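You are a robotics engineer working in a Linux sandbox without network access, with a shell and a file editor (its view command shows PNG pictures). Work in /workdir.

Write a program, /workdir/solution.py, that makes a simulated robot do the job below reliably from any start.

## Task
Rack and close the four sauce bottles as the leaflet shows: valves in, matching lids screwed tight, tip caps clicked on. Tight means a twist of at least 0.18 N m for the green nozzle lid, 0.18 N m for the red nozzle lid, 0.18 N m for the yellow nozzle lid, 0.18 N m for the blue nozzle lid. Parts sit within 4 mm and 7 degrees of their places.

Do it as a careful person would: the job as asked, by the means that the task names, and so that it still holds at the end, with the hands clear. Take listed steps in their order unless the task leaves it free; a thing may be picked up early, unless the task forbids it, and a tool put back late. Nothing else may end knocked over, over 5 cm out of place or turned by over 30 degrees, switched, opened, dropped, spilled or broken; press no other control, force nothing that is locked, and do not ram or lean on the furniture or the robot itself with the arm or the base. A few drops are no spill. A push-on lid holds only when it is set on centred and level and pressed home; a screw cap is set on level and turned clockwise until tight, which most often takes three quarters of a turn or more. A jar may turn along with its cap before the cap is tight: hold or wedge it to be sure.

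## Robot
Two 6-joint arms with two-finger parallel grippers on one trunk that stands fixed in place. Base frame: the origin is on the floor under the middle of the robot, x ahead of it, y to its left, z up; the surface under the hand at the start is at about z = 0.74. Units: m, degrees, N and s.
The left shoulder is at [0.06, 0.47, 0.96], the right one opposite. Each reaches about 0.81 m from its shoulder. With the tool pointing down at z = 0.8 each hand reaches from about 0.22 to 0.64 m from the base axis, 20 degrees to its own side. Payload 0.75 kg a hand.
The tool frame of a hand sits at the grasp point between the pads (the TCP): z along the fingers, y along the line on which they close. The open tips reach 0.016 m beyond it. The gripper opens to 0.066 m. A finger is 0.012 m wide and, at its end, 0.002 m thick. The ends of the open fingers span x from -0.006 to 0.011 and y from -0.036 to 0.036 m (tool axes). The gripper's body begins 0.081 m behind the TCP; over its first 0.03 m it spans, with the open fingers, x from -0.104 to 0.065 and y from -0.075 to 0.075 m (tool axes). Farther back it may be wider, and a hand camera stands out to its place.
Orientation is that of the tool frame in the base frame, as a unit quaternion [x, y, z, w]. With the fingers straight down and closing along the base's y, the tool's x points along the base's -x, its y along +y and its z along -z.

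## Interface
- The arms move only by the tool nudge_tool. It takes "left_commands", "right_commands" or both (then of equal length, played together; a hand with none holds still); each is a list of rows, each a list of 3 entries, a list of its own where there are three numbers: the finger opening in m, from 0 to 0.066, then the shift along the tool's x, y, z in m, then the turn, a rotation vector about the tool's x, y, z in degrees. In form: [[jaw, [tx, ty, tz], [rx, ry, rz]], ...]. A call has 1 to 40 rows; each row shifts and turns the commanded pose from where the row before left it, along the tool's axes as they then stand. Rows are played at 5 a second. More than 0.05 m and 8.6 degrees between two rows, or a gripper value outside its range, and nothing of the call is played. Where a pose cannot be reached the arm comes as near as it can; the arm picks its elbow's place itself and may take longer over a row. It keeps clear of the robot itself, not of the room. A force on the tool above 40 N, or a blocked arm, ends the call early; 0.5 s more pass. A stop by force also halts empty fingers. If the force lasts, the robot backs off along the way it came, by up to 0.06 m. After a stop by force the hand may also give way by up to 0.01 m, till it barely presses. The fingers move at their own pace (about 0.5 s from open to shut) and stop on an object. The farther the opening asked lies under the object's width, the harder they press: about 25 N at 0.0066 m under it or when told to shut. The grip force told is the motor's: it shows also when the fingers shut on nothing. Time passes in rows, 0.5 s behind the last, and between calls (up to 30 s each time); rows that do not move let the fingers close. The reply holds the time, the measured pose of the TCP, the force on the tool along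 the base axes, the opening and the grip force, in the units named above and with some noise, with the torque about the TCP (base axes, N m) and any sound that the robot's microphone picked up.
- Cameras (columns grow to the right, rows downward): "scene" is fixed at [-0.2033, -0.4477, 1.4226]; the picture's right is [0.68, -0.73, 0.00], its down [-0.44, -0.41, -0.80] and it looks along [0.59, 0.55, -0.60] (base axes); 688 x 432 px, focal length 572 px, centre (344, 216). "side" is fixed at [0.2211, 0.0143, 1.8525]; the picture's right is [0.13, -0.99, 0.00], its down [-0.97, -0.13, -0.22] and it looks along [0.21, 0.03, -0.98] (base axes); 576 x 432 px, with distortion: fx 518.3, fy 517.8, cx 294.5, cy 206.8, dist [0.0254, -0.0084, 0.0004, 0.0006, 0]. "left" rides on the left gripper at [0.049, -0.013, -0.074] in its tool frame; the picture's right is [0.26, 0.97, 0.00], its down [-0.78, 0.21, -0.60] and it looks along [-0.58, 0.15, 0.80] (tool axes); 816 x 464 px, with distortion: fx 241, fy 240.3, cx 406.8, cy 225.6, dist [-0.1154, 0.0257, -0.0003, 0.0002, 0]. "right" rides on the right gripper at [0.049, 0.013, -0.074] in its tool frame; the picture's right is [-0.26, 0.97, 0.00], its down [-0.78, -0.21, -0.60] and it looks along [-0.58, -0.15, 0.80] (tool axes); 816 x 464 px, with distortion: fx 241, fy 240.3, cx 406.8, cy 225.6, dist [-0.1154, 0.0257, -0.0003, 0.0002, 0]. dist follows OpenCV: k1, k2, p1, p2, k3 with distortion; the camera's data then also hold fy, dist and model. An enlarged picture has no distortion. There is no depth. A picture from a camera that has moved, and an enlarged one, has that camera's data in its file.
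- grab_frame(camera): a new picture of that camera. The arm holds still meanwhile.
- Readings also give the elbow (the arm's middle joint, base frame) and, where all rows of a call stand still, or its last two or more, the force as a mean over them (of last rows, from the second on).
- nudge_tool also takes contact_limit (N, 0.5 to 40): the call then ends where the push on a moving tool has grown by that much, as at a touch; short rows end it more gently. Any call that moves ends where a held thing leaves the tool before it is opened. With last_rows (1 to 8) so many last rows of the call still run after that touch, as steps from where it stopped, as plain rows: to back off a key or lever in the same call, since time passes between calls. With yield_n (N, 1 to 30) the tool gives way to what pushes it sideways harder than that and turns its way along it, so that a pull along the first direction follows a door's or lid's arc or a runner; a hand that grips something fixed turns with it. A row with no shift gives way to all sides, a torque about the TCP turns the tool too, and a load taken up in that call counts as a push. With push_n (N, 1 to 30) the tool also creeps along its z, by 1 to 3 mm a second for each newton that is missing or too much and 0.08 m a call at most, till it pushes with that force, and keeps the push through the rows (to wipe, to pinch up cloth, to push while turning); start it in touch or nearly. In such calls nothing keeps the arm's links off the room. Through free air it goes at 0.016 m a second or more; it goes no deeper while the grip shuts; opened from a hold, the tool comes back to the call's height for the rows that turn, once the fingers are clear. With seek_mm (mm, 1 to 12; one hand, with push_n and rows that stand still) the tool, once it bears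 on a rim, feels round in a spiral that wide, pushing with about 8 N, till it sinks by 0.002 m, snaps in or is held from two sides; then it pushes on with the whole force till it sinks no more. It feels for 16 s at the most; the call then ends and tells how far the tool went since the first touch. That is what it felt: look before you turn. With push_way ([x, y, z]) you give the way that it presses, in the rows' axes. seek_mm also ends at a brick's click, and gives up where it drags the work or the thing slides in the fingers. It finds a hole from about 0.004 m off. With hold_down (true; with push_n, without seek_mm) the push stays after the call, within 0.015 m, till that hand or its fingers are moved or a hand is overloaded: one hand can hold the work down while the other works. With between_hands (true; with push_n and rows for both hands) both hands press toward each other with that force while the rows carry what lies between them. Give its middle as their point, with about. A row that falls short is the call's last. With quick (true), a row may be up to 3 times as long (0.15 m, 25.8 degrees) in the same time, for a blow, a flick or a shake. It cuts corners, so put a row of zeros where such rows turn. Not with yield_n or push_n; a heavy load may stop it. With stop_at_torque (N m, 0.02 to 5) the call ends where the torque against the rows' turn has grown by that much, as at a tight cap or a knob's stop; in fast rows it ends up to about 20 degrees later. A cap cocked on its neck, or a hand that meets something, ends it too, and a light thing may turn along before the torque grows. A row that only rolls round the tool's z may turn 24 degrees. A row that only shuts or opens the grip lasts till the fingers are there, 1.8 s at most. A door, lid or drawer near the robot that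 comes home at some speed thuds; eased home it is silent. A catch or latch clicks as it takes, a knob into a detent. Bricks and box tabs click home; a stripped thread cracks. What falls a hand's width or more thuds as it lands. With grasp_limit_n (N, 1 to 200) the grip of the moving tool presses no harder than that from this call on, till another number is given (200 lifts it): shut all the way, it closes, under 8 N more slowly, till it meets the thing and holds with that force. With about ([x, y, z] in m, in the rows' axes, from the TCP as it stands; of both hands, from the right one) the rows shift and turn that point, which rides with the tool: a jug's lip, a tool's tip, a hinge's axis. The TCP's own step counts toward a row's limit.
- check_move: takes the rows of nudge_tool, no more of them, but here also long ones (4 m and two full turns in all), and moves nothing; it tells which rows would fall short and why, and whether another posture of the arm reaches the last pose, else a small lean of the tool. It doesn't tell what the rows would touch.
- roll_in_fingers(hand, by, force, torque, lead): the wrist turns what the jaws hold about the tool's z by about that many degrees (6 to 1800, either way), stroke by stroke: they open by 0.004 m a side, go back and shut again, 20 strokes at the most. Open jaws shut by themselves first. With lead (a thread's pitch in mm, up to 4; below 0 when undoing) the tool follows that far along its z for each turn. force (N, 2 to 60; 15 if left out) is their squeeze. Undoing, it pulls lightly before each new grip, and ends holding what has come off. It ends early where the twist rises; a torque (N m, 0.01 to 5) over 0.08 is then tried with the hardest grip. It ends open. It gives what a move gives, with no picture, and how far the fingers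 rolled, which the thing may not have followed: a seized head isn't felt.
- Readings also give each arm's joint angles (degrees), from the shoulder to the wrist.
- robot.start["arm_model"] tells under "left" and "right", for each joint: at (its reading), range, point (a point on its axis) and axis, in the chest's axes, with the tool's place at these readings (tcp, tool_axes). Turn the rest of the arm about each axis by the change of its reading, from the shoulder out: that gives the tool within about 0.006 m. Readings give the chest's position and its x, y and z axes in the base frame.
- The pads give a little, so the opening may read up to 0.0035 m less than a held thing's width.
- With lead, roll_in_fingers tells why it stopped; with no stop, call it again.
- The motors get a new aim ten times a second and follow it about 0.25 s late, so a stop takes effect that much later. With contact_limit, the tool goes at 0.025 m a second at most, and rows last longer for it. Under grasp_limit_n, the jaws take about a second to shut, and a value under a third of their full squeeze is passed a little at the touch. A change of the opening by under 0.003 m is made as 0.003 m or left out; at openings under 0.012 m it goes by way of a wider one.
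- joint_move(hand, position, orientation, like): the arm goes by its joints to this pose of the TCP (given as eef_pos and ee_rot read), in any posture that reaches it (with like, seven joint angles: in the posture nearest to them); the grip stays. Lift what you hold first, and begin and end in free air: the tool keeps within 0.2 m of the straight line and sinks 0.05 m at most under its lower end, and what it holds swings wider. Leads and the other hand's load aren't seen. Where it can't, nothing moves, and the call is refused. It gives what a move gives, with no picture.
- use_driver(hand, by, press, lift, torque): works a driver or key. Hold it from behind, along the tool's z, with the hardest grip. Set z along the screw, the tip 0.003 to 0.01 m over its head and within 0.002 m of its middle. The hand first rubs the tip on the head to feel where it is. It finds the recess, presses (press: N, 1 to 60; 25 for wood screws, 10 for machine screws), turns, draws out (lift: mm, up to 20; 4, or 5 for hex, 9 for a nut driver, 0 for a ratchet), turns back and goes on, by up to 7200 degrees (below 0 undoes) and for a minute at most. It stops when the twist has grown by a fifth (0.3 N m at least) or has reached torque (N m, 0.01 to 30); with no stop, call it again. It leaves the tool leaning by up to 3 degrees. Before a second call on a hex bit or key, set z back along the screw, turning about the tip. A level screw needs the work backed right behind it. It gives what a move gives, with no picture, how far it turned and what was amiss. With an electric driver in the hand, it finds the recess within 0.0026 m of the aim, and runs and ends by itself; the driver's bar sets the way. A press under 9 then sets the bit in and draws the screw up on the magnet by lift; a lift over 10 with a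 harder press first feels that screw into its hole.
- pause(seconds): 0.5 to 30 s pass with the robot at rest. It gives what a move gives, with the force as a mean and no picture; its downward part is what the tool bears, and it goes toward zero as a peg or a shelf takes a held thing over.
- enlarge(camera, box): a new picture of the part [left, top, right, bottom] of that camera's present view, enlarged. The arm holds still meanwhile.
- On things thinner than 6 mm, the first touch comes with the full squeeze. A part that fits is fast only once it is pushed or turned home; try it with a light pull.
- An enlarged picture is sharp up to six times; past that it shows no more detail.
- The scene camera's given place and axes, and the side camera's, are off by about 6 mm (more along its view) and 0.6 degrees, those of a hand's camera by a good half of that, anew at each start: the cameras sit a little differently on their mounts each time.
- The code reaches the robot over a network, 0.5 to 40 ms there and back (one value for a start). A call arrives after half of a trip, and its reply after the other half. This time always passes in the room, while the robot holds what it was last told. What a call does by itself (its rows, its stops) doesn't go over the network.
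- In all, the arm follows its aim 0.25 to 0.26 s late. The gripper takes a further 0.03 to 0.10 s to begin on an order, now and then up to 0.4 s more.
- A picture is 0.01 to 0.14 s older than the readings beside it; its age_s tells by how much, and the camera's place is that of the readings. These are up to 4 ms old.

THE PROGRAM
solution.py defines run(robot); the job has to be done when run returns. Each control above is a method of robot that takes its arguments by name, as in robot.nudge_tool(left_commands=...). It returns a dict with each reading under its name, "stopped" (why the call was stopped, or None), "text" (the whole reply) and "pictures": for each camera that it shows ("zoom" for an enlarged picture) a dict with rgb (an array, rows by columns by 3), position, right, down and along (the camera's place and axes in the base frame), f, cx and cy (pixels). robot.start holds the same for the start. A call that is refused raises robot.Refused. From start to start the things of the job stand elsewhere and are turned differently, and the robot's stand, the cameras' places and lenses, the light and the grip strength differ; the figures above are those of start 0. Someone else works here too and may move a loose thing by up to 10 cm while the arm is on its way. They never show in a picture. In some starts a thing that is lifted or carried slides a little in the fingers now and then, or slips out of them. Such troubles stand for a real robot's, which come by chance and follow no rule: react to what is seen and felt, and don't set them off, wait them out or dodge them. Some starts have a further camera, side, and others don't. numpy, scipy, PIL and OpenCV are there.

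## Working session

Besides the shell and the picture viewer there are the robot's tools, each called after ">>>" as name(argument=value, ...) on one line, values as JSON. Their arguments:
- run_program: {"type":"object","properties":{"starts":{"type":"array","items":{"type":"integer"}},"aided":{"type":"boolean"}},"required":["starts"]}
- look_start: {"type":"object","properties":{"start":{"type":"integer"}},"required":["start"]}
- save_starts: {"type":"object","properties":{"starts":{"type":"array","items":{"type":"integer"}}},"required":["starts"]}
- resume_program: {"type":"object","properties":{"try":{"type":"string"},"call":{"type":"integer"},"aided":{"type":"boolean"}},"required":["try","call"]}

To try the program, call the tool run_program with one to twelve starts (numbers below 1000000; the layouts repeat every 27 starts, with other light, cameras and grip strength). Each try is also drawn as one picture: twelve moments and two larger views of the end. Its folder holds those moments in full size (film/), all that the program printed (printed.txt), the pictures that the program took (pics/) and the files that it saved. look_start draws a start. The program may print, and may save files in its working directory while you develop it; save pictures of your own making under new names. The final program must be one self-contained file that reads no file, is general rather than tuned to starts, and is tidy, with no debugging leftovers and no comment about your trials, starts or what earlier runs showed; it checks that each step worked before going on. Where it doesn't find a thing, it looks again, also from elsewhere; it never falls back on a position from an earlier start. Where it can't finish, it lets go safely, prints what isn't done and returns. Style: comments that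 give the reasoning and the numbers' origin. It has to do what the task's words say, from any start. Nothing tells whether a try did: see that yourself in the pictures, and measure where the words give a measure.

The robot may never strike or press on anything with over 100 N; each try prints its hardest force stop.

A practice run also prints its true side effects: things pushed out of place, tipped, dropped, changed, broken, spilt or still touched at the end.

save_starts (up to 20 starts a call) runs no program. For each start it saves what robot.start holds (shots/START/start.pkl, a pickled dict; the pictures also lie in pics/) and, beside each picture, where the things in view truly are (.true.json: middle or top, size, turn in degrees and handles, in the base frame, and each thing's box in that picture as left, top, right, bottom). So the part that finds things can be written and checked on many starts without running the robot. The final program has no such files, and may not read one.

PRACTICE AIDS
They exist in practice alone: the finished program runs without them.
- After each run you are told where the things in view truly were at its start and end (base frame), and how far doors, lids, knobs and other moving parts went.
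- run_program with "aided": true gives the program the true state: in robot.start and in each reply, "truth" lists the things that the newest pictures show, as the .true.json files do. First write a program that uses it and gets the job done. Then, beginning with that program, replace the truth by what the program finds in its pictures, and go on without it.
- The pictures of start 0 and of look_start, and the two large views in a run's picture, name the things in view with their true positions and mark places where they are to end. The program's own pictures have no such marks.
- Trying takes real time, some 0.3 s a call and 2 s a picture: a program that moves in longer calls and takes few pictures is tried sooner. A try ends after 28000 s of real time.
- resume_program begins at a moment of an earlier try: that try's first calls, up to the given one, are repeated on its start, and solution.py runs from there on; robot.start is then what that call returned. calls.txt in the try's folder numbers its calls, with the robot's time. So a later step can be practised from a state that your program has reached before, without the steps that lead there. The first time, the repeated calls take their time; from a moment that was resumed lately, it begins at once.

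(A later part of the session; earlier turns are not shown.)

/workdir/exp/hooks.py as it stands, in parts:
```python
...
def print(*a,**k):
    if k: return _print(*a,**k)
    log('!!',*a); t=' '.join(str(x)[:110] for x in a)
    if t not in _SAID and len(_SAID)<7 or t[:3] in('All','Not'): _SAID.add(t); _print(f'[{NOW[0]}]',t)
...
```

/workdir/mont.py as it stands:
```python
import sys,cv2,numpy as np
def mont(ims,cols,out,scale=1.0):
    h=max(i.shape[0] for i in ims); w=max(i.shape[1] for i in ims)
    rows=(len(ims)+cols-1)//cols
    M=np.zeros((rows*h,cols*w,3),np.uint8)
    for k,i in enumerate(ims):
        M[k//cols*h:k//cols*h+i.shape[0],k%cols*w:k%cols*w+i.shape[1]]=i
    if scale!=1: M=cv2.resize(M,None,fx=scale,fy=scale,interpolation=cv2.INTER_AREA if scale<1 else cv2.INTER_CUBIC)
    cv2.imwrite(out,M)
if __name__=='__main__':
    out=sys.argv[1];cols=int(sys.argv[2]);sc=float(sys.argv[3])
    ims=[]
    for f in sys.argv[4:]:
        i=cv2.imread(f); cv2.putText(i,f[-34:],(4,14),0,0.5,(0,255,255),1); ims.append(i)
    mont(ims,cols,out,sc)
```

```bash
cd /workdir && cp solution.py solution_048.py && cp -r src src_048
python -c "
import cv2
from mont import mont
ims=[cv2.imread(f'runs/049_start{s}/film.png')[600:,:640] for s in (2026,2029,2033,2039,2042,2045)]
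mont(ims,3,'/tmp/end.png',1.0)
"; sed -n '/^class Arm/,/^def play/p' solution.py | head -260; sed -n '/^def play/,/^class /p' solution.py
```

```text
class Arm:
    """An arm as it truly stands. Its readings are corrected by a fitted error model, and its
    aim leads each joint by the slack that friction leaves."""

    def __init__(self, robot, hand):
        self.robot, self.hand = robot, hand
        self.side = 1 if hand == "left" else -1
        self.chain = Chain(robot.start["arm_model"][hand], np.array(robot.start["chest position"]))
        # Joint offsets, sag of each joint per N m, and shift and turn of the arm's foot.
        self.error = np.zeros(18)
        self.bias = np.zeros(6)
        # The opening asked and the weight borne; the replies' text and their greatest force since these were cleared.
        self.jaw, self.load, self.heard, self.strain = OPEN, 0.0, "", 0.0
        # The thing in the fingers, its pose in the tool's frame, and the pose from which it was taken.
        self.held = self.in_hand = self.source = None
        # For each tilt, by how much room it is to be avoided since it led to trouble.
        self.dislike = np.zeros(len(TILTS))
        self.read(robot.start)
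        self.aim = self.joints.copy()
        self.picture = View(robot.start["pictures"][hand])
        self.told_mounts = [inv(self.chain.links(self.joints)[0]) @ self.picture.told]
        self.mount = self.told_mounts[0]

    def read(self, reply):
        told = pose(reply[self.hand + "_eef_pos"], Rotation.from_quat(reply[self.hand + "_ee_rot"]).as_matrix())
        # The pose is told more finely than the joint angles are.
        self.angles = list(reply[self.hand + "_joint angles"])
        self.joints = self.chain.solve(told, np.radians(self.angles)[self.chain.real])[0]
        self.width = reply[self.hand + "_width"]

    def foot(self, error):
        return pose(self.chain.shoulder) @ twist(error[12:]) @ pose(-self.chain.shoulder)

    def tool_at(self, joints, error=None, weight=None):
        error = self.error if error is None else error
        weight = self.chain.weight(joints) if weight is None else weight
        return self.foot(error) @ self.chain.links(joints + error[:6] + error[6:12] * weight)[0]

    @property
    def tool(self):
        return self.tool_at(self.joints)

    def joints_for(self, goal, near):
        """The readings at which the tool truly stands at the goal."""
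        offsets = self.error[:6] + self.error[6:12] * self.chain.weight(near)
        true, miss = self.chain.solve(inv(self.foot(self.error)) @ goal, near + offsets)
        if miss > 3 * MM:
            raise Trouble(f"the {self.hand} arm cannot reach {goal[:3, 3].round(3)}")
        return true - self.error[:6] - self.error[6:12] * self.chain.weight(true - offsets)

    def aims(self, poses, push=(0, 0, 0)):
        """Joint aims that lead the tool through the poses while it bears its load and exerts a force."""
        self.origin = last = self.joints
        aims = []
        for goal, push in zip(poses, np.broadcast_to(push, (len(poses), 3))):
            joints = self.joints_for(goal, last)
            slack = SLACK + SLACK_PER_NM * self.chain.weight(joints) + self.bias
            way = np.sign(joints - last) * (np.abs(joints - last) > CLOSE_ENOUGH)
            # A joint that is to stand still is aimed at the middle of its slack.
            last = np.where(way, joints, last)
            torques = (push + self.load * UP) @ self.chain.jacobian(joints)[1][:3]
            aims.append(last + slack.mean(0) + way * (slack[1] - slack[0]) / 2 + torques / STIFFNESS)
            self.way, self.goal = way, last
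        return aims

    def learn(self):
        """After a move through free air, lead the joints that fell short by a little more."""
        moved = (np.abs(self.goal - self.origin) > np.radians(0.15)) & (self.way != 0)
        self.bias = 0.95 * self.bias + 0.2 * moved * np.clip(self.goal - self.joints, -0.01, 0.01)

    def rows_needed(self, aim):
        """How many rows the way to a joint aim takes. The elbow's friction reads as a force on the tool
        that grows with its speed and as the arm gets straight: 24 N even at rest when it is bent by only
        30 degrees. The pace allowed here keeps that under the 40 N at which the robot stops."""
        (a, _, _), (b, points, _) = self.chain.links(self.aim), self.chain.links(aim)
        length, angle = apart(a, b)
        bend = np.degrees(np.arccos(unit(points[2] - points[1]) @ unit(points[4] - points[2])))
        return int(max(length / 0.046, angle / 8.2, np.degrees(abs(aim - self.aim)[2]) / max(0.8, (bend - 26) / 5))) + 1

    def rows(self, aim, count):
        """So many rows of nudge_tool that lead to a joint aim."""
        poses = [self.chain.links(joints)[0] for joints in np.linspace(self.aim, aim, count + 1)]
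        steps = [untwist(inv(a) @ b).round(9) for a, b in itertools.pairwise(poses)]
        self.aim = aim
        return [[float(self.jaw), step[:3].tolist(), np.degrees(step[3:]).tolist()] for step in steps]

    def anchor(self):
        """Tell the arm its aim outright: at the start and after a stop it is not known."""
        slack = SLACK + SLACK_PER_NM * self.chain.weight(self.joints)
        self.aim = self.joints + slack.mean(0) + self.chain.jacobian(self.joints)[1][2] * self.load / STIFFNESS
        goal = self.chain.links(self.aim)[0]
        try:
            self.read(self.robot.joint_move(hand=self.hand, position=goal[:3, 3].tolist(), like=self.angles,
                                            orientation=Rotation.from_matrix(goal[:3, :3]).as_quat().tolist()))
        except self.robot.Refused:
            self.aim = self.joints

    def move(self, *corners, step=0.04, degrees=7.5):
        """Go through free air along straight legs."""
        play({self: self.aims(spaced([self.tool, *corners], step, degrees))})
        self.learn()

    def settle(self, goal, point=(0, 0, 0), across=0.7 * MM, upright=1.2 * MM):
        """Go to a near goal and correct until the point (tool axes) stands there."""
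        for _ in range(5):
            miss = carry(self.tool, point) - carry(goal, point)
            if np.hypot(*miss[:2]) < across and abs(miss[2]) < upright and apart(self.tool, goal)[1] < 1:
                break
            self.move(goal, step=0.015)

    def grip(self, jaw, **options):
        self.jaw = jaw
        play({self: []}, **options)

    def view(self, box=None):
        """A picture of the hand's camera, or of a box in it, placed by the arm's true pose."""
        if box is None:
            picture = self.robot.grab_frame(camera=self.hand)["pictures"][self.hand]
        else:
            picture = self.robot.enlarge(camera=self.hand, box=box)["pictures"]["zoom"]
        view = View(picture, gains=self.picture.gains)
        # The camera's told place is fresher and finer than the last move's readings.
        self.told_mounts.append(inv(self.chain.links(self.joints)[0]) @ view.told)
        first = self.told_mounts[0]
        usual = first @ twist(np.median([untwist(inv(first) @ m) for m in self.told_mounts], axis=0))
        self.joints = view.joints = self.chain.solve(view.told @ inv(usual), self.joints)[0]
        view.arm, view.width = self, self.width
        self.place_view(view)
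        return view

    def place_view(self, view):
        tool = self.tool_at(view.joints)
        view.eye = tool @ self.mount
        view.blockers = [(block, tool @ pose((0, side * view.width / 2, 0))) for side, block in FINGERS]

    def zoom(self, points):
        """An enlarged picture that holds these points with some room around them."""
        self.picture.eye = self.tool @ self.mount
        uv = np.clip(self.picture.project(points), 0, self.picture.size)
        size = self.picture.size
        # Past six times an enlarged picture shows no more detail.
        half = size / 2 * min(1, max(1 / 6, ((np.ptp(uv, axis=0) + 16) / size).max()))
        middle = np.clip((uv.min(0) + uv.max(0)) / 2, half, size - half)
        return self.view([int(v) for v in np.r_[middle - half, middle + half]])


def play(aims, still=1, **options):
def play(aims, still=1, **options):
    """Play joint aims on one arm or on both in step. Each moving row shakes the arm a
    little, so still rows follow. Tells whether a stop on torque ended it."""
    rows = {arm: [] for arm in aims}
    for k in range(max(map(len, aims.values())) + still):
        goals = {arm: path[k] if k < len(path) else arm.aim for arm, path in aims.items()}
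        count = max(arm.rows_needed(goal) for arm, goal in goals.items())
        for arm, goal in goals.items():
            rows[arm] += arm.rows(goal, count)
    robot = arm.robot
    for first in range(0, len(rows[arm]), 40):
        try:
            reply = robot.nudge_tool(**{arm.hand + "_commands": own[first:first + 40] for arm, own in rows.items()},
                                     **options)
        except robot.Refused as refusal:
            raise Trouble(f"a move was refused: {refusal}") from None
        for arm in aims:
            arm.read(reply)
            arm.heard += reply["text"]
            arm.strain = max(arm.strain, np.linalg.norm(reply[arm.hand + "_contact_force"]))
        if "torque grew" in (reply["stopped"] or ""):
            for arm in aims:
                arm.anchor()
            return True
        if reply["stopped"]:
            raise Trouble(f"a move was stopped: {reply['stopped']}")
    return False


# ------------------------------------------------------------------- planning

# The room that the arms keep on their ways where they can: calibration leaves about 2 mm, and
# the soft joints stray by up to 10 mm in a fast move.
MARGIN = 0.016
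# Upper arm, forearm, and wrist to TCP, from the arm's model.
UPPER_ARM, FOREARM, HAND = 0.3059, 0.3, 0.1997
# Balls (x, y, z, radius in mm, tool axes) that cover a shut finger and the gripper's body,
# after pictures of one hand taken from the side.
FINGER_BALLS = np.array([(1.5, 1.3, 14, 2.3), (6.5, 1.3, 14, 2.3), (-1, 3.5, 7, 3.5), (8, 3.5, 7, 3.5),
                         (-3, 6, -2, 5), (8, 6, -2, 5), (-6, 9, -13, 7), (9, 9, -13, 7),
                         (-10, 12, -27, 10), (9, 12, -27, 10), (-16, 17, -45, 14), (13, 17, -45, 14),
                         (-16, 18, -65, 15), (13, 18, -65, 15)]) * MM
BODY_BALLS = np.array([(x, y, -95, 17) for x in (-30, 14) for y in (-62, -31, 0, 31, 62)]
                      + [(54, 14, -91, 18), (54, -14, -91, 18), (-62, 0, -122, 30), (-95, 0, -125, 34),
                         (-116, 0, -125, 30), (0, 0, -135, 42), (0, 0, -185, 42)]) * MM


def box(x0, x1, y0, y1, top):
    return Block([(x / MM, y / MM, z / MM) for x in (x0, x1) for y in (y0, y1) for z in (0.3, top)]), pose()


# The table, and the plank that carries the arms, as the fixed cameras show them.
FURNITURE = [box(-1, 2, -2, 2, TABLE), box(-1, 0.17, -2, 2, 0.835)]
# The other kit on the table, from the rack's middle: its low parts, its tall ones, its leaflet.
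NEIGHBOURS = [box(-0.28, 0.4, 0.43, 1.2, 0.79), box(-0.28, 0.4, 0.52, 1.2, 0.88), box(0.11, 0.4, 0.485, 1.2, 1.0)]
# The table's front and right edges from the rack's middle.
EDGES = np.array([-0.28, -0.385])


def posture(arm, tools):
    """For many tool poses: elbow, wrist, and the metres to spare before the arm no longer takes
    them with ease. The wrist stays bent, since near straight its two rolls would have to spin."""
    shoulder, z = arm.chain.shoulder, tools[:, :3, 2]
    wrist = tools[:, :3, 3] - HAND * z
    span = wrist - shoulder
    length = np.linalg.norm(span, axis=1)
    outward = unit(span * [1, 1, 0])
    rise = np.arcsin(span[:, 2] / length) + np.arccos(np.clip(
        (UPPER_ARM ** 2 + length ** 2 - FOREARM ** 2) / (2 * UPPER_ARM * length), -1, 1))
    elbow = shoulder + UPPER_ARM * (np.cos(rise)[:, None] * outward + np.sin(rise)[:, None] * UP)
    forearm = unit(wrist - elbow)
    hinge = unit(np.cross(forearm, z))
    cosines = [(forearm * z).sum(1), (hinge * np.cross(UP, outward)).sum(1), (hinge * tools[:, :3, 1]).sum(1)]
    bend, arm_roll, hand_roll = np.degrees(np.arccos(np.clip(cosines, -1, 1)))
    # The arm is straight at 0.606 m, and its shoulder ends 9 degrees over level. A degree of the
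    # shoulder's counts as 3 mm, one of the wrist's as about 1 mm.
    spare = [0.602 - length, length - 0.24, np.hypot(span[:, 0], span[:, 1]) - 0.11, (np.degrees(rise) - 10) * 3 * MM,
             (bend - 10) * 0.6 * MM, (122 - bend) * MM, (105 - arm_roll) * MM, (165 - hand_roll) * MM]
    return elbow, wrist, np.min(spare, axis=0)


def finger_balls(jaw):
    return np.vstack([(FINGER_BALLS + [0, jaw / 2, 0, 0]) * [1, side, 1, 1] for side in (1, -1)])


def arm_balls(arm, tools, jaw, held=None):
    """Middles (pose, ball, axis) and radii of the balls that cover an arm and what it holds."""
    own = [finger_balls(jaw), BODY_BALLS]
    if held is not None:
        thing, in_hand = held
        own.append(np.c_[carry(in_hand, thing.shape.skin), np.full(len(thing.shape.skin), 1 * MM)])
    own = np.vstack(own)
    middles = own[:, :3] @ tools[:, :3, :3].transpose(0, 2, 1) + tools[:, None, :3, 3]
    elbow, wrist, _ = posture(arm, tools)
    shares = np.linspace(0, 1, 6)[:, None]
    forearm = wrist[:, None] + shares * (elbow - wrist)[:, None]
    return np.concatenate([middles, forearm], axis=1), np.r_[own[:, 3], np.full(len(shares), 0.04)]


def clearance(arm, tools, jaw, obstacles, held=None, other=None):
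    """For each tool pose, the least gap (up to 0.04 m) between the arm with what it holds and
    the obstacles, the other arm or the end of its reach; -1 beyond that end."""
    tools = np.reshape(tools, (-1, 4, 4))
    spare = posture(arm, inv(arm.foot(arm.error)) @ tools)[2]
    easy = spare > 0
    gaps = np.full(len(tools), -1.0)
    if not easy.any():
        return gaps
    middles, radii = arm_balls(arm, tools[easy], jaw, held)
    points, radii = middles.reshape(-1, 3), np.tile(radii, len(middles))
    least = np.full(len(points), 0.04)
    for shape, at in obstacles:
        corners = carry(at, shape.corners)
        near = np.flatnonzero(points[:, 2] - radii < corners[:, 2].max() + 0.04)
        beyond = np.maximum(corners.min(0) - points[near], points[near] - corners.max(0)).max(1)
        near = near[beyond < radii[near] + 0.04]
        if len(near):
            least[near] = np.minimum(least[near], shape.distance(carry(inv(at), points[near])) - radii[near])
    if other is not None:
        theirs, sizes = arm_balls(other, other.tool[None], other.jaw)
        near = np.flatnonzero((np.abs(points - theirs[0].mean(0)) < np.ptp(theirs[0], axis=0) + 0.15).all(1))
        if len(near):
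            # The robot keeps some room between its arms by itself, so leave it 0.02 m more.
            least[near] = np.minimum(least[near], (cdist(points[near], theirs[0]) - sizes).min(1) - radii[near] - 0.02)
    gaps[easy] = np.minimum(least.reshape(len(middles), -1).min(1), 4 * MM + 2 * spare[easy])
    return gaps


def blend(a, b, shares, long_way=False):
    """The poses at these shares of the straight leg from a to b, turning the short or the long way round."""
    vector = turn_vector(b[:3, :3] @ a[:3, :3].T)
    poses = np.tile(np.eye(4), (len(shares), 1, 1))
    poses[:, :3, 3] = a[:3, 3] + np.outer(shares, b[:3, 3] - a[:3, 3])
    turns = Rotation.from_rotvec(np.outer(shares, vector - 2 * np.pi * long_way * unit(vector)))
    poses[:, :3, :3] = turns.as_matrix() @ a[:3, :3]
    return poses


def along(a, b):
    """Poses about 0.01 m apart on the leg from a to b; the hand's body is 0.15 m from its TCP."""
    length, angle = apart(a, b)
    return blend(a, b, np.linspace(0, 1, int((length + 0.15 * np.radians(angle)) / 0.01) + 2))


def route(start, goal, gaps, edges=None, long_way=False):
    """Corners of a short path with room to spare by gaps(poses), or None. Given the table's
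    edges it keeps low and within them, so that a thing which slips does not fall far."""
    ends, low = np.array([start, goal]), edges is not None
    end_gaps = gaps(ends)
    if end_gaps[1] < 0:
        return None

    def leg_gap(a, b):
        # An arm may leave from wherever it stands.
        return gaps(along(a, b)[int(np.array_equal(a, start)):]).min()

    straight = leg_gap(start, goal) > min(MARGIN, np.abs(end_gaps).min() - 2 * MM)
    if straight and (not low or apart(start, goal)[0] < 0.12):
        return [goal]
    # A lattice through the goal, and a column over the start; the tool turns as it gets on.
    cell = np.array([0.025, 0.025, 0.02])
    first = np.floor((ends[:, :3, 3].min(0) - (0.13, 0.1, 0) - goal[:3, 3]) / cell)
    last = np.ceil((ends[:, :3, 3].max(0) + (0.1, 0.1, 0.15) - goal[:3, 3]) / cell)
    steps = np.array([s for s in itertools.product(*map(np.arange, first, last + 1)) if any(s)])
    column = start[:3, 3] + np.outer(np.arange(1, 8) * cell[2], UP)
    places = np.vstack([ends[:, :3, 3], column, goal[:3, 3] + steps * cell])
    from_ends = cdist(places * [1, 1, 0.3], ends[:, :3, 3] * [1, 1, 0.3]) + 1e-9
    nodes = blend(start, goal, from_ends[:, 0] / from_ends.sum(1), long_way)
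    nodes[:, :3, 3] = places
    nodes[:2] = ends
    room = np.r_[np.abs(end_gaps).clip(3 * MM, 0.04), gaps(nodes[2:])]
    nodes, room = nodes[room >= 3 * MM], room[room >= 3 * MM]
    places = nodes[:, :3, 3]
    toll = 1 + (np.maximum(MARGIN + 4 * MM - room, 0) / 0.005) ** 2
    if low:
        toll += 25 * (places[:, 2] - places[:, 2].min()) + 40 * np.maximum(edges + 0.07 - places[:, :2], 0).max(1)
    pairs = KDTree(places).query_pairs(0.043, output_type="ndarray")
    costs = np.linalg.norm(places[pairs[:, 0]] - places[pairs[:, 1]], axis=1) * toll[pairs].sum(1)
    for _ in range(12):
        graph = csr_matrix((costs, pairs.T), shape=(len(nodes),) * 2)
        before = dijkstra(graph, directed=False, indices=1, return_predecessors=True)[1]
        if before[0] < 0:
            break
        path = [0]
        while path[-1] != 1:
            path.append(before[path[-1]])
        # Straighten it: from each corner go to the farthest node that loses no room and no lowness.
        corners = [0]
        while corners[-1] < len(path) - 1:
            i = corners[-1]
            for j in range(len(path) - 1, i, -1):
                part = path[i:j + 1]
                rise = np.linspace(*places[[path[i], path[j]], 2], len(part)) - places[part, 2]
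                needed = max(min(MARGIN, room[part].min() - 2 * MM), 1 * MM) if j > i + 1 else 1 * MM
                if (not low or rise.max() < 0.015) and leg_gap(nodes[path[i]], nodes[path[j]]) >= needed:
                    corners.append(j)
                    break
            else:
                costs[(pairs == sorted(path[i:i + 2])).all(1)] = np.inf
                break
        else:
            return [nodes[path[k]] for k in corners[1:]]
    # The short way round may lead through the end of the wrist's range.
    return None if long_way or apart(start, goal)[1] < 90 else route(start, goal, gaps, edges, True)


# ------------------------------------------------------ finding and calibrating

# How far an arm's errors may go: joint offsets, sag per N m, shift and turn of its foot.
ARM_SPREAD = np.r_[np.radians([1, 1.5, 1.5, 3, 3, 3]), np.radians([0.01, 0.2, 0.3, 0.7, 1, 0.01]),
                   [6 * MM] * 3, np.radians([0.5] * 3)]
# What that error model leaves unexplained of a camera's place and aim.
EYE_SPREAD = np.r_[[0.5 * MM] * 3, np.radians([0.1] * 3)]
# Hue and saturation of the sauces through the bottles' walls: mint, red wine jus, mustard, aioli.
SAUCES = np.array([(92, 0.44), (2, 0.42), (40, 0.72), (40, 0.18)])
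# Points of the table that are mostly bare, for the grey balance.
BARE = np.array([(x, y, TABLE) for x in np.arange(0.25, 0.65, 0.015) for y in np.arange(-0.3, 0.4, 0.015)])


def lever(point, pivot):
    """How a shift and turn of the pivot shifts and turns the point."""
    out = np.eye(6)
    out[:3, 3:] = np.cross(np.eye(3), point - pivot).T
    return out


def spread_of(thing, across, upward, degrees):
    """How far a thing may be off along and about its own axes. A round one shows
    no yaw on its end, and may have rolled round by 10 degrees on its side."""
    yaw = degrees if not thing.round else 10 if thing.angle % 180 else 0.005
    return np.r_[across, across, upward, np.radians([degrees, degrees, yaw])]


def racks_by_labels(view):
    """Poses of the rack at which at least three of its four labels are seen in their row."""
    spots = [blobs(view, colour, 12) for colour in COLOURS]
    spots = [view.at_height(s[:, :2], TABLE + BASE.height) if len(s) else np.full((1, 3), 9.0) for s in spots]
    found = []
    for i, j in itertools.combinations(range(4), 2):
        for a, b in itertools.product(spots[i], spots[j]):
            way = (a - b) / (SLOTS[i] - SLOTS[j])
            scale = np.linalg.norm(way)
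            if 0.75 < scale < 1.35 and way[1] > 0.9 * scale:
                row = a + np.outer(SLOTS - SLOTS[i], way)
                misses = np.array([np.linalg.norm(s - p, axis=1).min() for s, p in zip(spots, row)])
                if (misses < 0.012).sum() >= 3:
                    # A row that seems too long is nearer to the camera than the table was thought to be.
                    middle = view.eye[:3, 3] + (row.mean(0) - view.eye[:3, 3]) / scale
                    labels = level(*middle, np.arctan2(-way[0], way[1]))
                    frame = labels @ pose((-BASE.prints[0, :2].mean(), 0, -BASE.height))
                    found.append((np.minimum(misses, 0.012).sum(), frame))
    return [frame for _, frame in sorted(found, key=lambda entry: entry[0])]


def fit_thing(view, thing, blockers, reach, spread, frame=None):
    """Search for a thing within reach of its believed pose, then fit it to the edges."""
    frame = thing.frame if frame is None else frame
    colour = None if thing.kind == "bottle" else thing.colour
    found = search(view, frame, thing.bodies, blockers, reach, reach, colour) if reach else frame
    fit = refine(view, found, thing.bodies, spread, blockers, reach=8, prior=frame)
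    return refine(view, fit.frame, thing.bodies, spread, blockers, reach=3, prior=frame)


def match(view, guess, blockers, reach, height, slack):
    """Fit a guess at how a part rests at that height, which may
    be off by reach along the table; gives how well it does."""
    colour = None if guess.kind == "bottle" else guess.colour
    guess.frame = search(view, guess.frame, guess.bodies, blockers, reach, 0, colour)
    fit = fit_thing(view, guess, blockers, 0, spread_of(guess, 5 * MM, 1.5 * MM, 0.5))
    fit.bear(height, slack)
    guess.frame = levelled(fit.frame)
    return fit.share


def evidence(views, thing, blockers):
    """The share of a thing's edges that the three views which see it best do show."""
    counts = [len(visible_edges(view, thing.frame, thing.bodies, blockers, 3)[0]) for view in views]
    spread = spread_of(thing, 2 * MM, 2 * MM, 0.5)
    fits = [fit_thing(views[k], thing, blockers, 3 * MM, spread) for k in np.argsort(counts)[-3:]]
    return float(np.mean([fit.share for fit in fits if fit.count] or [0]))


def fit_mount(arm, views):
    """Where the camera sits on the hand, from the open fingers' outline. In the mean of
    several pictures the fingers stay sharp and all behind them is blurred."""
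    view = copy.copy(views[0])
    view.smooth = np.mean([v.smooth for v in views], axis=0)
    view.eye, view.blockers = arm.told_mounts[0], []
    bodies, spread = BODIES["fingers"], [4 * MM] * 3 + [0.003] * 3
    found = search(view, pose(), bodies, (), 0.008, 0.014)
    fit = refine(view, refine(view, found, bodies, spread).frame, bodies, spread, reach=3, prior=found)
    if fit.share < 0.6:
        raise Trouble(f"the {arm.hand} camera does not show its fingers plainly")
    arm.mount = inv(fit.frame) @ view.eye


def adjust(arms, sightings):
    """Fit the arms' errors and the upright things' places and yaws to all sightings,
    each a view, a thing, and its fit in that camera's frame."""
    things = list(dict.fromkeys(sighting[1] for sighting in sightings))
    views = list(dict.fromkeys(sighting[0] for sighting in sightings))
    first = 18 * len(arms)
    stiffness = np.r_[np.tile(ARM_SPREAD ** -2.0, len(arms)), np.full(3 * len(things), 1.0)]
    for doubt in (1e4, 100, 20, 12, 12):
        normal = np.diag(stiffness)
        force = -stiffness * np.r_[np.ravel([arm.error for arm in arms]), np.zeros(3 * len(things))]
        by_view = {}
        for view in views:
            arm = view.arm
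            arm.place_view(view)
            _, points, hinges = arm.chain.links(view.joints + arm.error[:6])
            joints = np.hstack([np.cross(hinges, view.eye[:3, 3] - points), hinges]).T
            by_view[view] = np.hstack(
                [joints, joints * arm.chain.weight(view.joints), lever(view.eye[:3, 3], arm.chain.shoulder)])
        for view, thing, fit in sightings:
            at = view.eye @ fit.frame
            axes, eye = np.kron(np.eye(2), at[:3, :3]), lever(at[:3, 3], view.eye[:3, 3])
            information = axes @ fit.information @ axes.T
            soften = np.linalg.inv(np.eye(6) + information @ (eye * EYE_SPREAD ** 2) @ eye.T)
            step = np.r_[thing.place - at[:3, 3], turn_vector(thing.frame[:3, :3] @ at[:3, :3].T)]
            step[5] *= not thing.round
            information, pull = soften @ information, soften @ (axes @ fit.pull - information @ step)
            # A sighting that disagrees with the rest counts for less.
            trust = 1 / (1 + pull @ np.linalg.solve(information + np.diag(np.repeat([1e4, 100], 3)), pull) / doubt)
            slopes = np.zeros((6, len(force)))
            own, its = 18 * arms.index(view.arm), first + 3 * things.index(thing)
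            slopes[:, own:own + 18] = -eye @ by_view[view]
            slopes[[0, 1, 5], [its, its + 1, its + 2]] = 1, 1, not thing.round
            normal += trust * slopes.T @ information @ slopes
            force += trust * slopes.T @ pull
        step = np.linalg.solve(normal, force)
        for arm, change in zip(arms, step[:first].reshape(-1, 18)):
            arm.error = arm.error + change
        for thing, (x, y, yaw) in zip(things, step[first:].reshape(-1, 3)):
            thing.frame = pose(thing.place + (x, y, 0), turn(UP * yaw) @ thing.frame[:3, :3])
    for view in views:
        view.arm.place_view(view)


class Chart:
```

View /tmp/end.png

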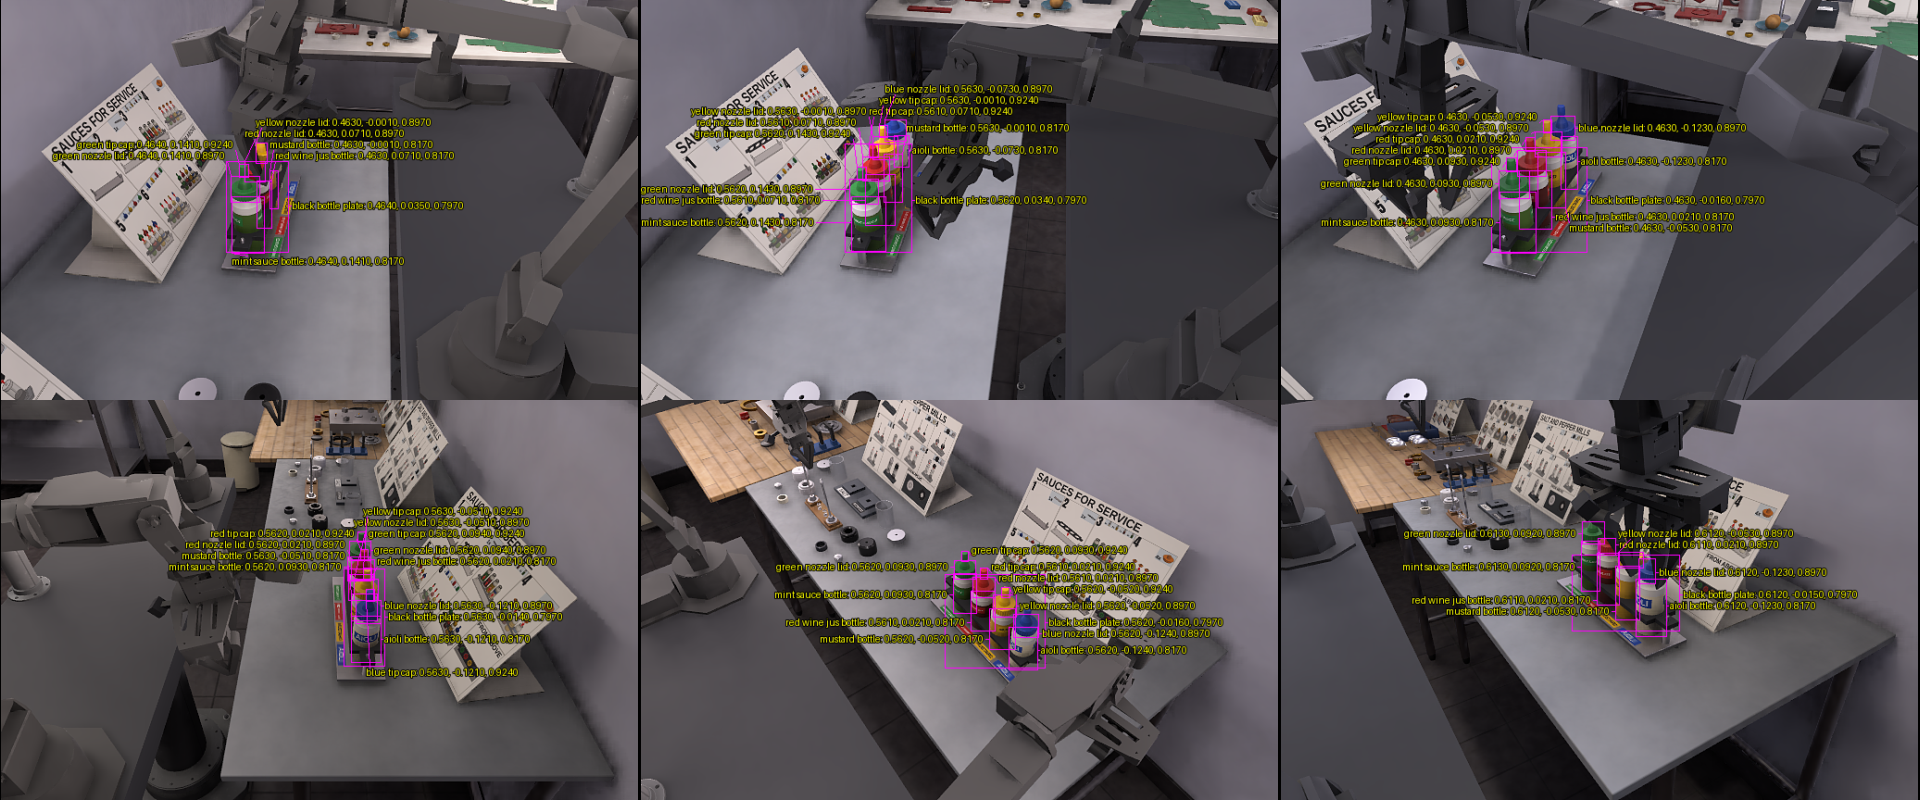

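```bash
cd /workdir && cat > solution.py <<'EOF'
def run(robot):
    s = robot.start
    print("stopped:", s.get("stopped"))
    print(s["text"])
    r = robot.pause(seconds=0.5)
    print(r["text"][:1200])
EOF
```

```text
(no output)
```

>>> resume_program(try="048_start1038", call=558)

```text
start 1038: the program ran to its end; ended at 982 s after 1 calls; force stops 0; side effects: sauces lid2 is still touched; picture: runs/050_start1038/film.png
truly, at the start (base frame, m): black bottle plate middle [0.447, 0.043, 0.745], turned -91.0 degrees; mint sauce bottle middle [0.644, 0.518, 0.807], turned 47.0 degrees; drip valve middle [0.484, 0.351, 0.751], turned -71.0 degrees; red wine jus bottle middle [0.56, 0.355, 0.807], turned -88.0 degrees; drip valve middle [0.405, 0.32, 0.751], turned 15.0 degrees; mustard bottle middle [0.342, 0.212, 0.807], turned 4.0 degrees; drip valve middle [0.365, -0.203, 0.751], turned 152.0 degrees; aioli bottle middle [0.447, 0.46, 0.807], turned -167.0 degrees; drip valve middle [0.331, -0.297, 0.751], turned 109.0 degrees; green nozzle lid middle [0.561, -0.249, 0.767], turned -112.0 degrees; green tip cap middle [0.365, -0.05, 0.75], turned 115.0 degrees; red nozzle lid middle [0.468, -0.242, 0.767], turned -158.0 degrees; red tip cap middle [0.322, 0.396, 0.75], turned 16.0 degrees; yellow nozzle lid middle [0.718, -0.209, 0.767], turned -40.0 degrees; yellow tip cap middle [0.366, 0.093, 0.75], turned 173.0 degrees; blue nozzle lid middle [0.606, -0.166, 0.767], turned 19.0 degrees
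truly, at the end (base frame, m): black bottle plate middle [0.563, 0.084, 0.797], turned -90.0 degrees; mint sauce bottle middle [0.563, 0.192, 0.817], turned 18.0 degrees; drip valve middle [0.563, 0.12, 0.886], turned 179.0 degrees; red wine jus bottle middle [0.563, 0.12, 0.817], turned 17.0 degrees; drip valve middle [0.564, 0.049, 0.886], turned 102.0 degrees; mustard bottle middle [0.564, 0.049, 0.817], turned -106.0 degrees; drip valve middle [0.563, 0.192, 0.886], turned 102.0 degrees; aioli bottle middle [0.563, -0.023, 0.817], turned 52.0 degrees; drip valve middle [0.564, -0.023, 0.886], turned 18.0 degrees; green nozzle lid middle [0.561, -0.249, 0.767], turned -112.0 degrees; green tip cap middle [0.365, -0.05, 0.75], turned 115.0 degrees; red nozzle lid middle [0.563, 0.12, 0.897], turned -92.0 degrees; red tip cap middle [0.322, 0.396, 0.75], turned 16.0 degrees; yellow nozzle lid middle [0.564, 0.049, 0.897], turned 10.0 degrees; yellow tip cap middle [0.366, 0.093, 0.75], turned 173.0 degrees; blue nozzle lid middle [0.606, -0.166, 0.767], turned 19.0 degrees
stopped: None
clock: 980.7
left_eef_pos: [0.5613, 0.0511, 0.9082]
left_ee_rot: [0.509, 0.81, -0.128, 0.264]
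left_contact_force: [-12.6, 7.5, 1.4]
left_moment: [-0.21, -0.15, 0.05]
left_width: 0.0237
left_gripper_force: 33.3
left_joint angles: [36.2, 44.8, 0.0, 56.3, 16.2, 47.9, -35.6]
left_elbow: [0.265, 0.3202, 1.1309]
right_eef_pos: [0.3616, -0.4154, 1.0992]
right_ee_rot: [-0.097, 0.99, 0.041, 0.094]
right_contact_force: [0.9, -0.2, 0.8]
right_moment: [-0.01, -0.02, 0.0]
right_width: 0.0422
right_gripper_force: 0.1
right_joint angles: [7.5, -16.9, 0.0, 101.1, 4.3, 84.9, -3.7]
right_elbow: [0.03, -0.4741, 1.264]
left joints allow a turn about the tool's z of: [140.0, -210.0]
chest position: [0.0001, 0.0, 0.9601]
chest axes: [[1.0, 0.0, 0.0001], [0.0, 1.0, 0.0], [-0.0001, 0.0, 1.0]]
clock: 981.7
left_eef_pos: [0.5613, 0.0512, 0.9082]
left_ee_rot: [0.509, 0.809, -0.128, 0.264]
left_contact_force: [-13.0, 7.6, 1.4]
left_mean force: [-13.33, 8.09, 1.38]
left_moment: [-0.16, -0.13, 0.1]
left_width: 0.0237
left_gripper_force: 33.2
left_joint angles: [36.2, 44.8, 0.0, 56.2, 16.2, 48.1, -35.8]
left_elbow: [0.265, 0.3202, 1.1309]
right_eef_pos: [0.3616, -0.4154, 1.0992]
right_ee_rot: [-0.097, 0.99, 0.041, 0.094]
right_contact_force: [-1.2, 0.4, 0.0]
right_mean force: [-0.2, -0.04, -0.2]
right_moment: [0.01, 0.03, 0.02]
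right_width: 0.0422
right_gripper_force: 0.0
right_joint angles: [7.5, -16.9, 0.0, 101.1, 4.3, 84.9, -3.7]
right_elbow: [0.03, -0.4741, 1.264]
chest position: [0.0, 0.0, 0.9601]
chest axes: [[1.0, 0.0, 0.0001], [0.0, 1.0, 0.0], [-0.0001, 0.0, 1.0]]
```

>>> resume_program(try="048_start1038", call=557)

```text
start 1038: the program ran to its end; ended at 980 s after 1 calls; force stops 0; side effects: sauces lid2 is still touched; picture: runs/051_start1038/film.png
truly, at the start (base frame, m): black bottle plate middle [0.447, 0.043, 0.745], turned -91.0 degrees; mint sauce bottle middle [0.644, 0.518, 0.807], turned 47.0 degrees; drip valve middle [0.484, 0.351, 0.751], turned -71.0 degrees; red wine jus bottle middle [0.56, 0.355, 0.807], turned -88.0 degrees; drip valve middle [0.405, 0.32, 0.751], turned 15.0 degrees; mustard bottle middle [0.342, 0.212, 0.807], turned 4.0 degrees; drip valve middle [0.365, -0.203, 0.751], turned 152.0 degrees; aioli bottle middle [0.447, 0.46, 0.807], turned -167.0 degrees; drip valve middle [0.331, -0.297, 0.751], turned 109.0 degrees; green nozzle lid middle [0.561, -0.249, 0.767], turned -112.0 degrees; green tip cap middle [0.365, -0.05, 0.75], turned 115.0 degrees; red nozzle lid middle [0.468, -0.242, 0.767], turned -158.0 degrees; red tip cap middle [0.322, 0.396, 0.75], turned 16.0 degrees; yellow nozzle lid middle [0.718, -0.209, 0.767], turned -40.0 degrees; yellow tip cap middle [0.366, 0.093, 0.75], turned 173.0 degrees; blue nozzle lid middle [0.606, -0.166, 0.767], turned 19.0 degrees
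truly, at the end (base frame, m): black bottle plate middle [0.562, 0.084, 0.797], turned -90.0 degrees; mint sauce bottle middle [0.563, 0.192, 0.817], turned 18.0 degrees; drip valve middle [0.563, 0.12, 0.886], turned 179.0 degrees; red wine jus bottle middle [0.563, 0.12, 0.817], turned 17.0 degrees; drip valve middle [0.561, 0.048, 0.886], turned 142.0 degrees; mustard bottle middle [0.561, 0.047, 0.817], turned -66.0 degrees; drip valve middle [0.563, 0.192, 0.886], turned 102.0 degrees; aioli bottle middle [0.563, -0.023, 0.817], turned 52.0 degrees; drip valve middle [0.564, -0.023, 0.886], turned 18.0 degrees; green nozzle lid middle [0.561, -0.249, 0.767], turned -112.0 degrees; green tip cap middle [0.365, -0.05, 0.75], turned 115.0 degrees; red nozzle lid middle [0.563, 0.12, 0.897], turned -92.0 degrees; red tip cap middle [0.322, 0.396, 0.75], turned 16.0 degrees; yellow nozzle lid middle [0.561, 0.047, 0.897], turned 50.0 degrees; yellow tip cap middle [0.366, 0.093, 0.75], turned 173.0 degrees; blue nozzle lid middle [0.606, -0.166, 0.767], turned 19.0 degrees
stopped: None
clock: 978.0
left_eef_pos: [0.5583, 0.0498, 0.9073]
left_ee_rot: [0.177, 0.938, -0.051, 0.294]
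left_contact_force: [16.8, -15.0, 33.5]
left_moment: [0.29, 0.03, -0.08]
left_width: 0.0243
left_gripper_force: 33.3
left_joint angles: [44.1, 44.4, 0.0, 57.3, -18.0, 47.3, 31.3]
left_elbow: [0.241, 0.2942, 1.1329]
right_eef_pos: [0.3616, -0.4154, 1.0992]
right_ee_rot: [-0.097, 0.99, 0.041, 0.094]
right_contact_force: [0.9, -0.2, 0.8]
right_moment: [-0.01, -0.02, 0.01]
right_width: 0.0422
right_gripper_force: 0.1
right_joint angles: [7.5, -16.9, 0.0, 101.1, 4.3, 84.9, -3.7]
right_elbow: [0.03, -0.4741, 1.264]
left joints allow a turn about the tool's z of: [200.0, -140.0]
chest position: [-0.0003, -0.0001, 0.9601]
chest axes: [[1.0, 0.0, 0.0005], [0.0, 1.0, 0.0001], [-0.0005, -0.0001, 1.0]]
clock: 979.6
left_eef_pos: [0.5583, 0.0495, 0.9076]
left_ee_rot: [0.177, 0.938, -0.052, 0.294]
left_contact_force: [2.7, -3.1, 1.6]
left_mean force: [2.35, -2.53, 0.92]
left_moment: [0.14, 0.24, 0.08]
left_width: 0.0243
left_gripper_force: 33.2
left_joint angles: [44.1, 44.4, 0.0, 57.3, -18.1, 47.3, 31.4]
left_elbow: [0.241, 0.2942, 1.1329]
right_eef_pos: [0.3616, -0.4154, 1.0992]
right_ee_rot: [-0.097, 0.99, 0.041, 0.094]
right_contact_force: [0.3, 0.0, 0.4]
right_mean force: [-0.41, 0.15, 0.02]
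right_moment: [-0.02, -0.01, -0.02]
right_width: 0.0422
right_gripper_force: 0.0
right_joint angles: [7.5, -16.9, 0.0, 101.1, 4.3, 84.9, -3.7]
right_elbow: [0.03, -0.4741, 1.264]
chest position: [0.0001, 0.0, 0.9601]
chest axes: [[1.0, 0.0, 0.0], [0.0, 1.0, 0.0], [0.0, 0.0, 1.0]]
```

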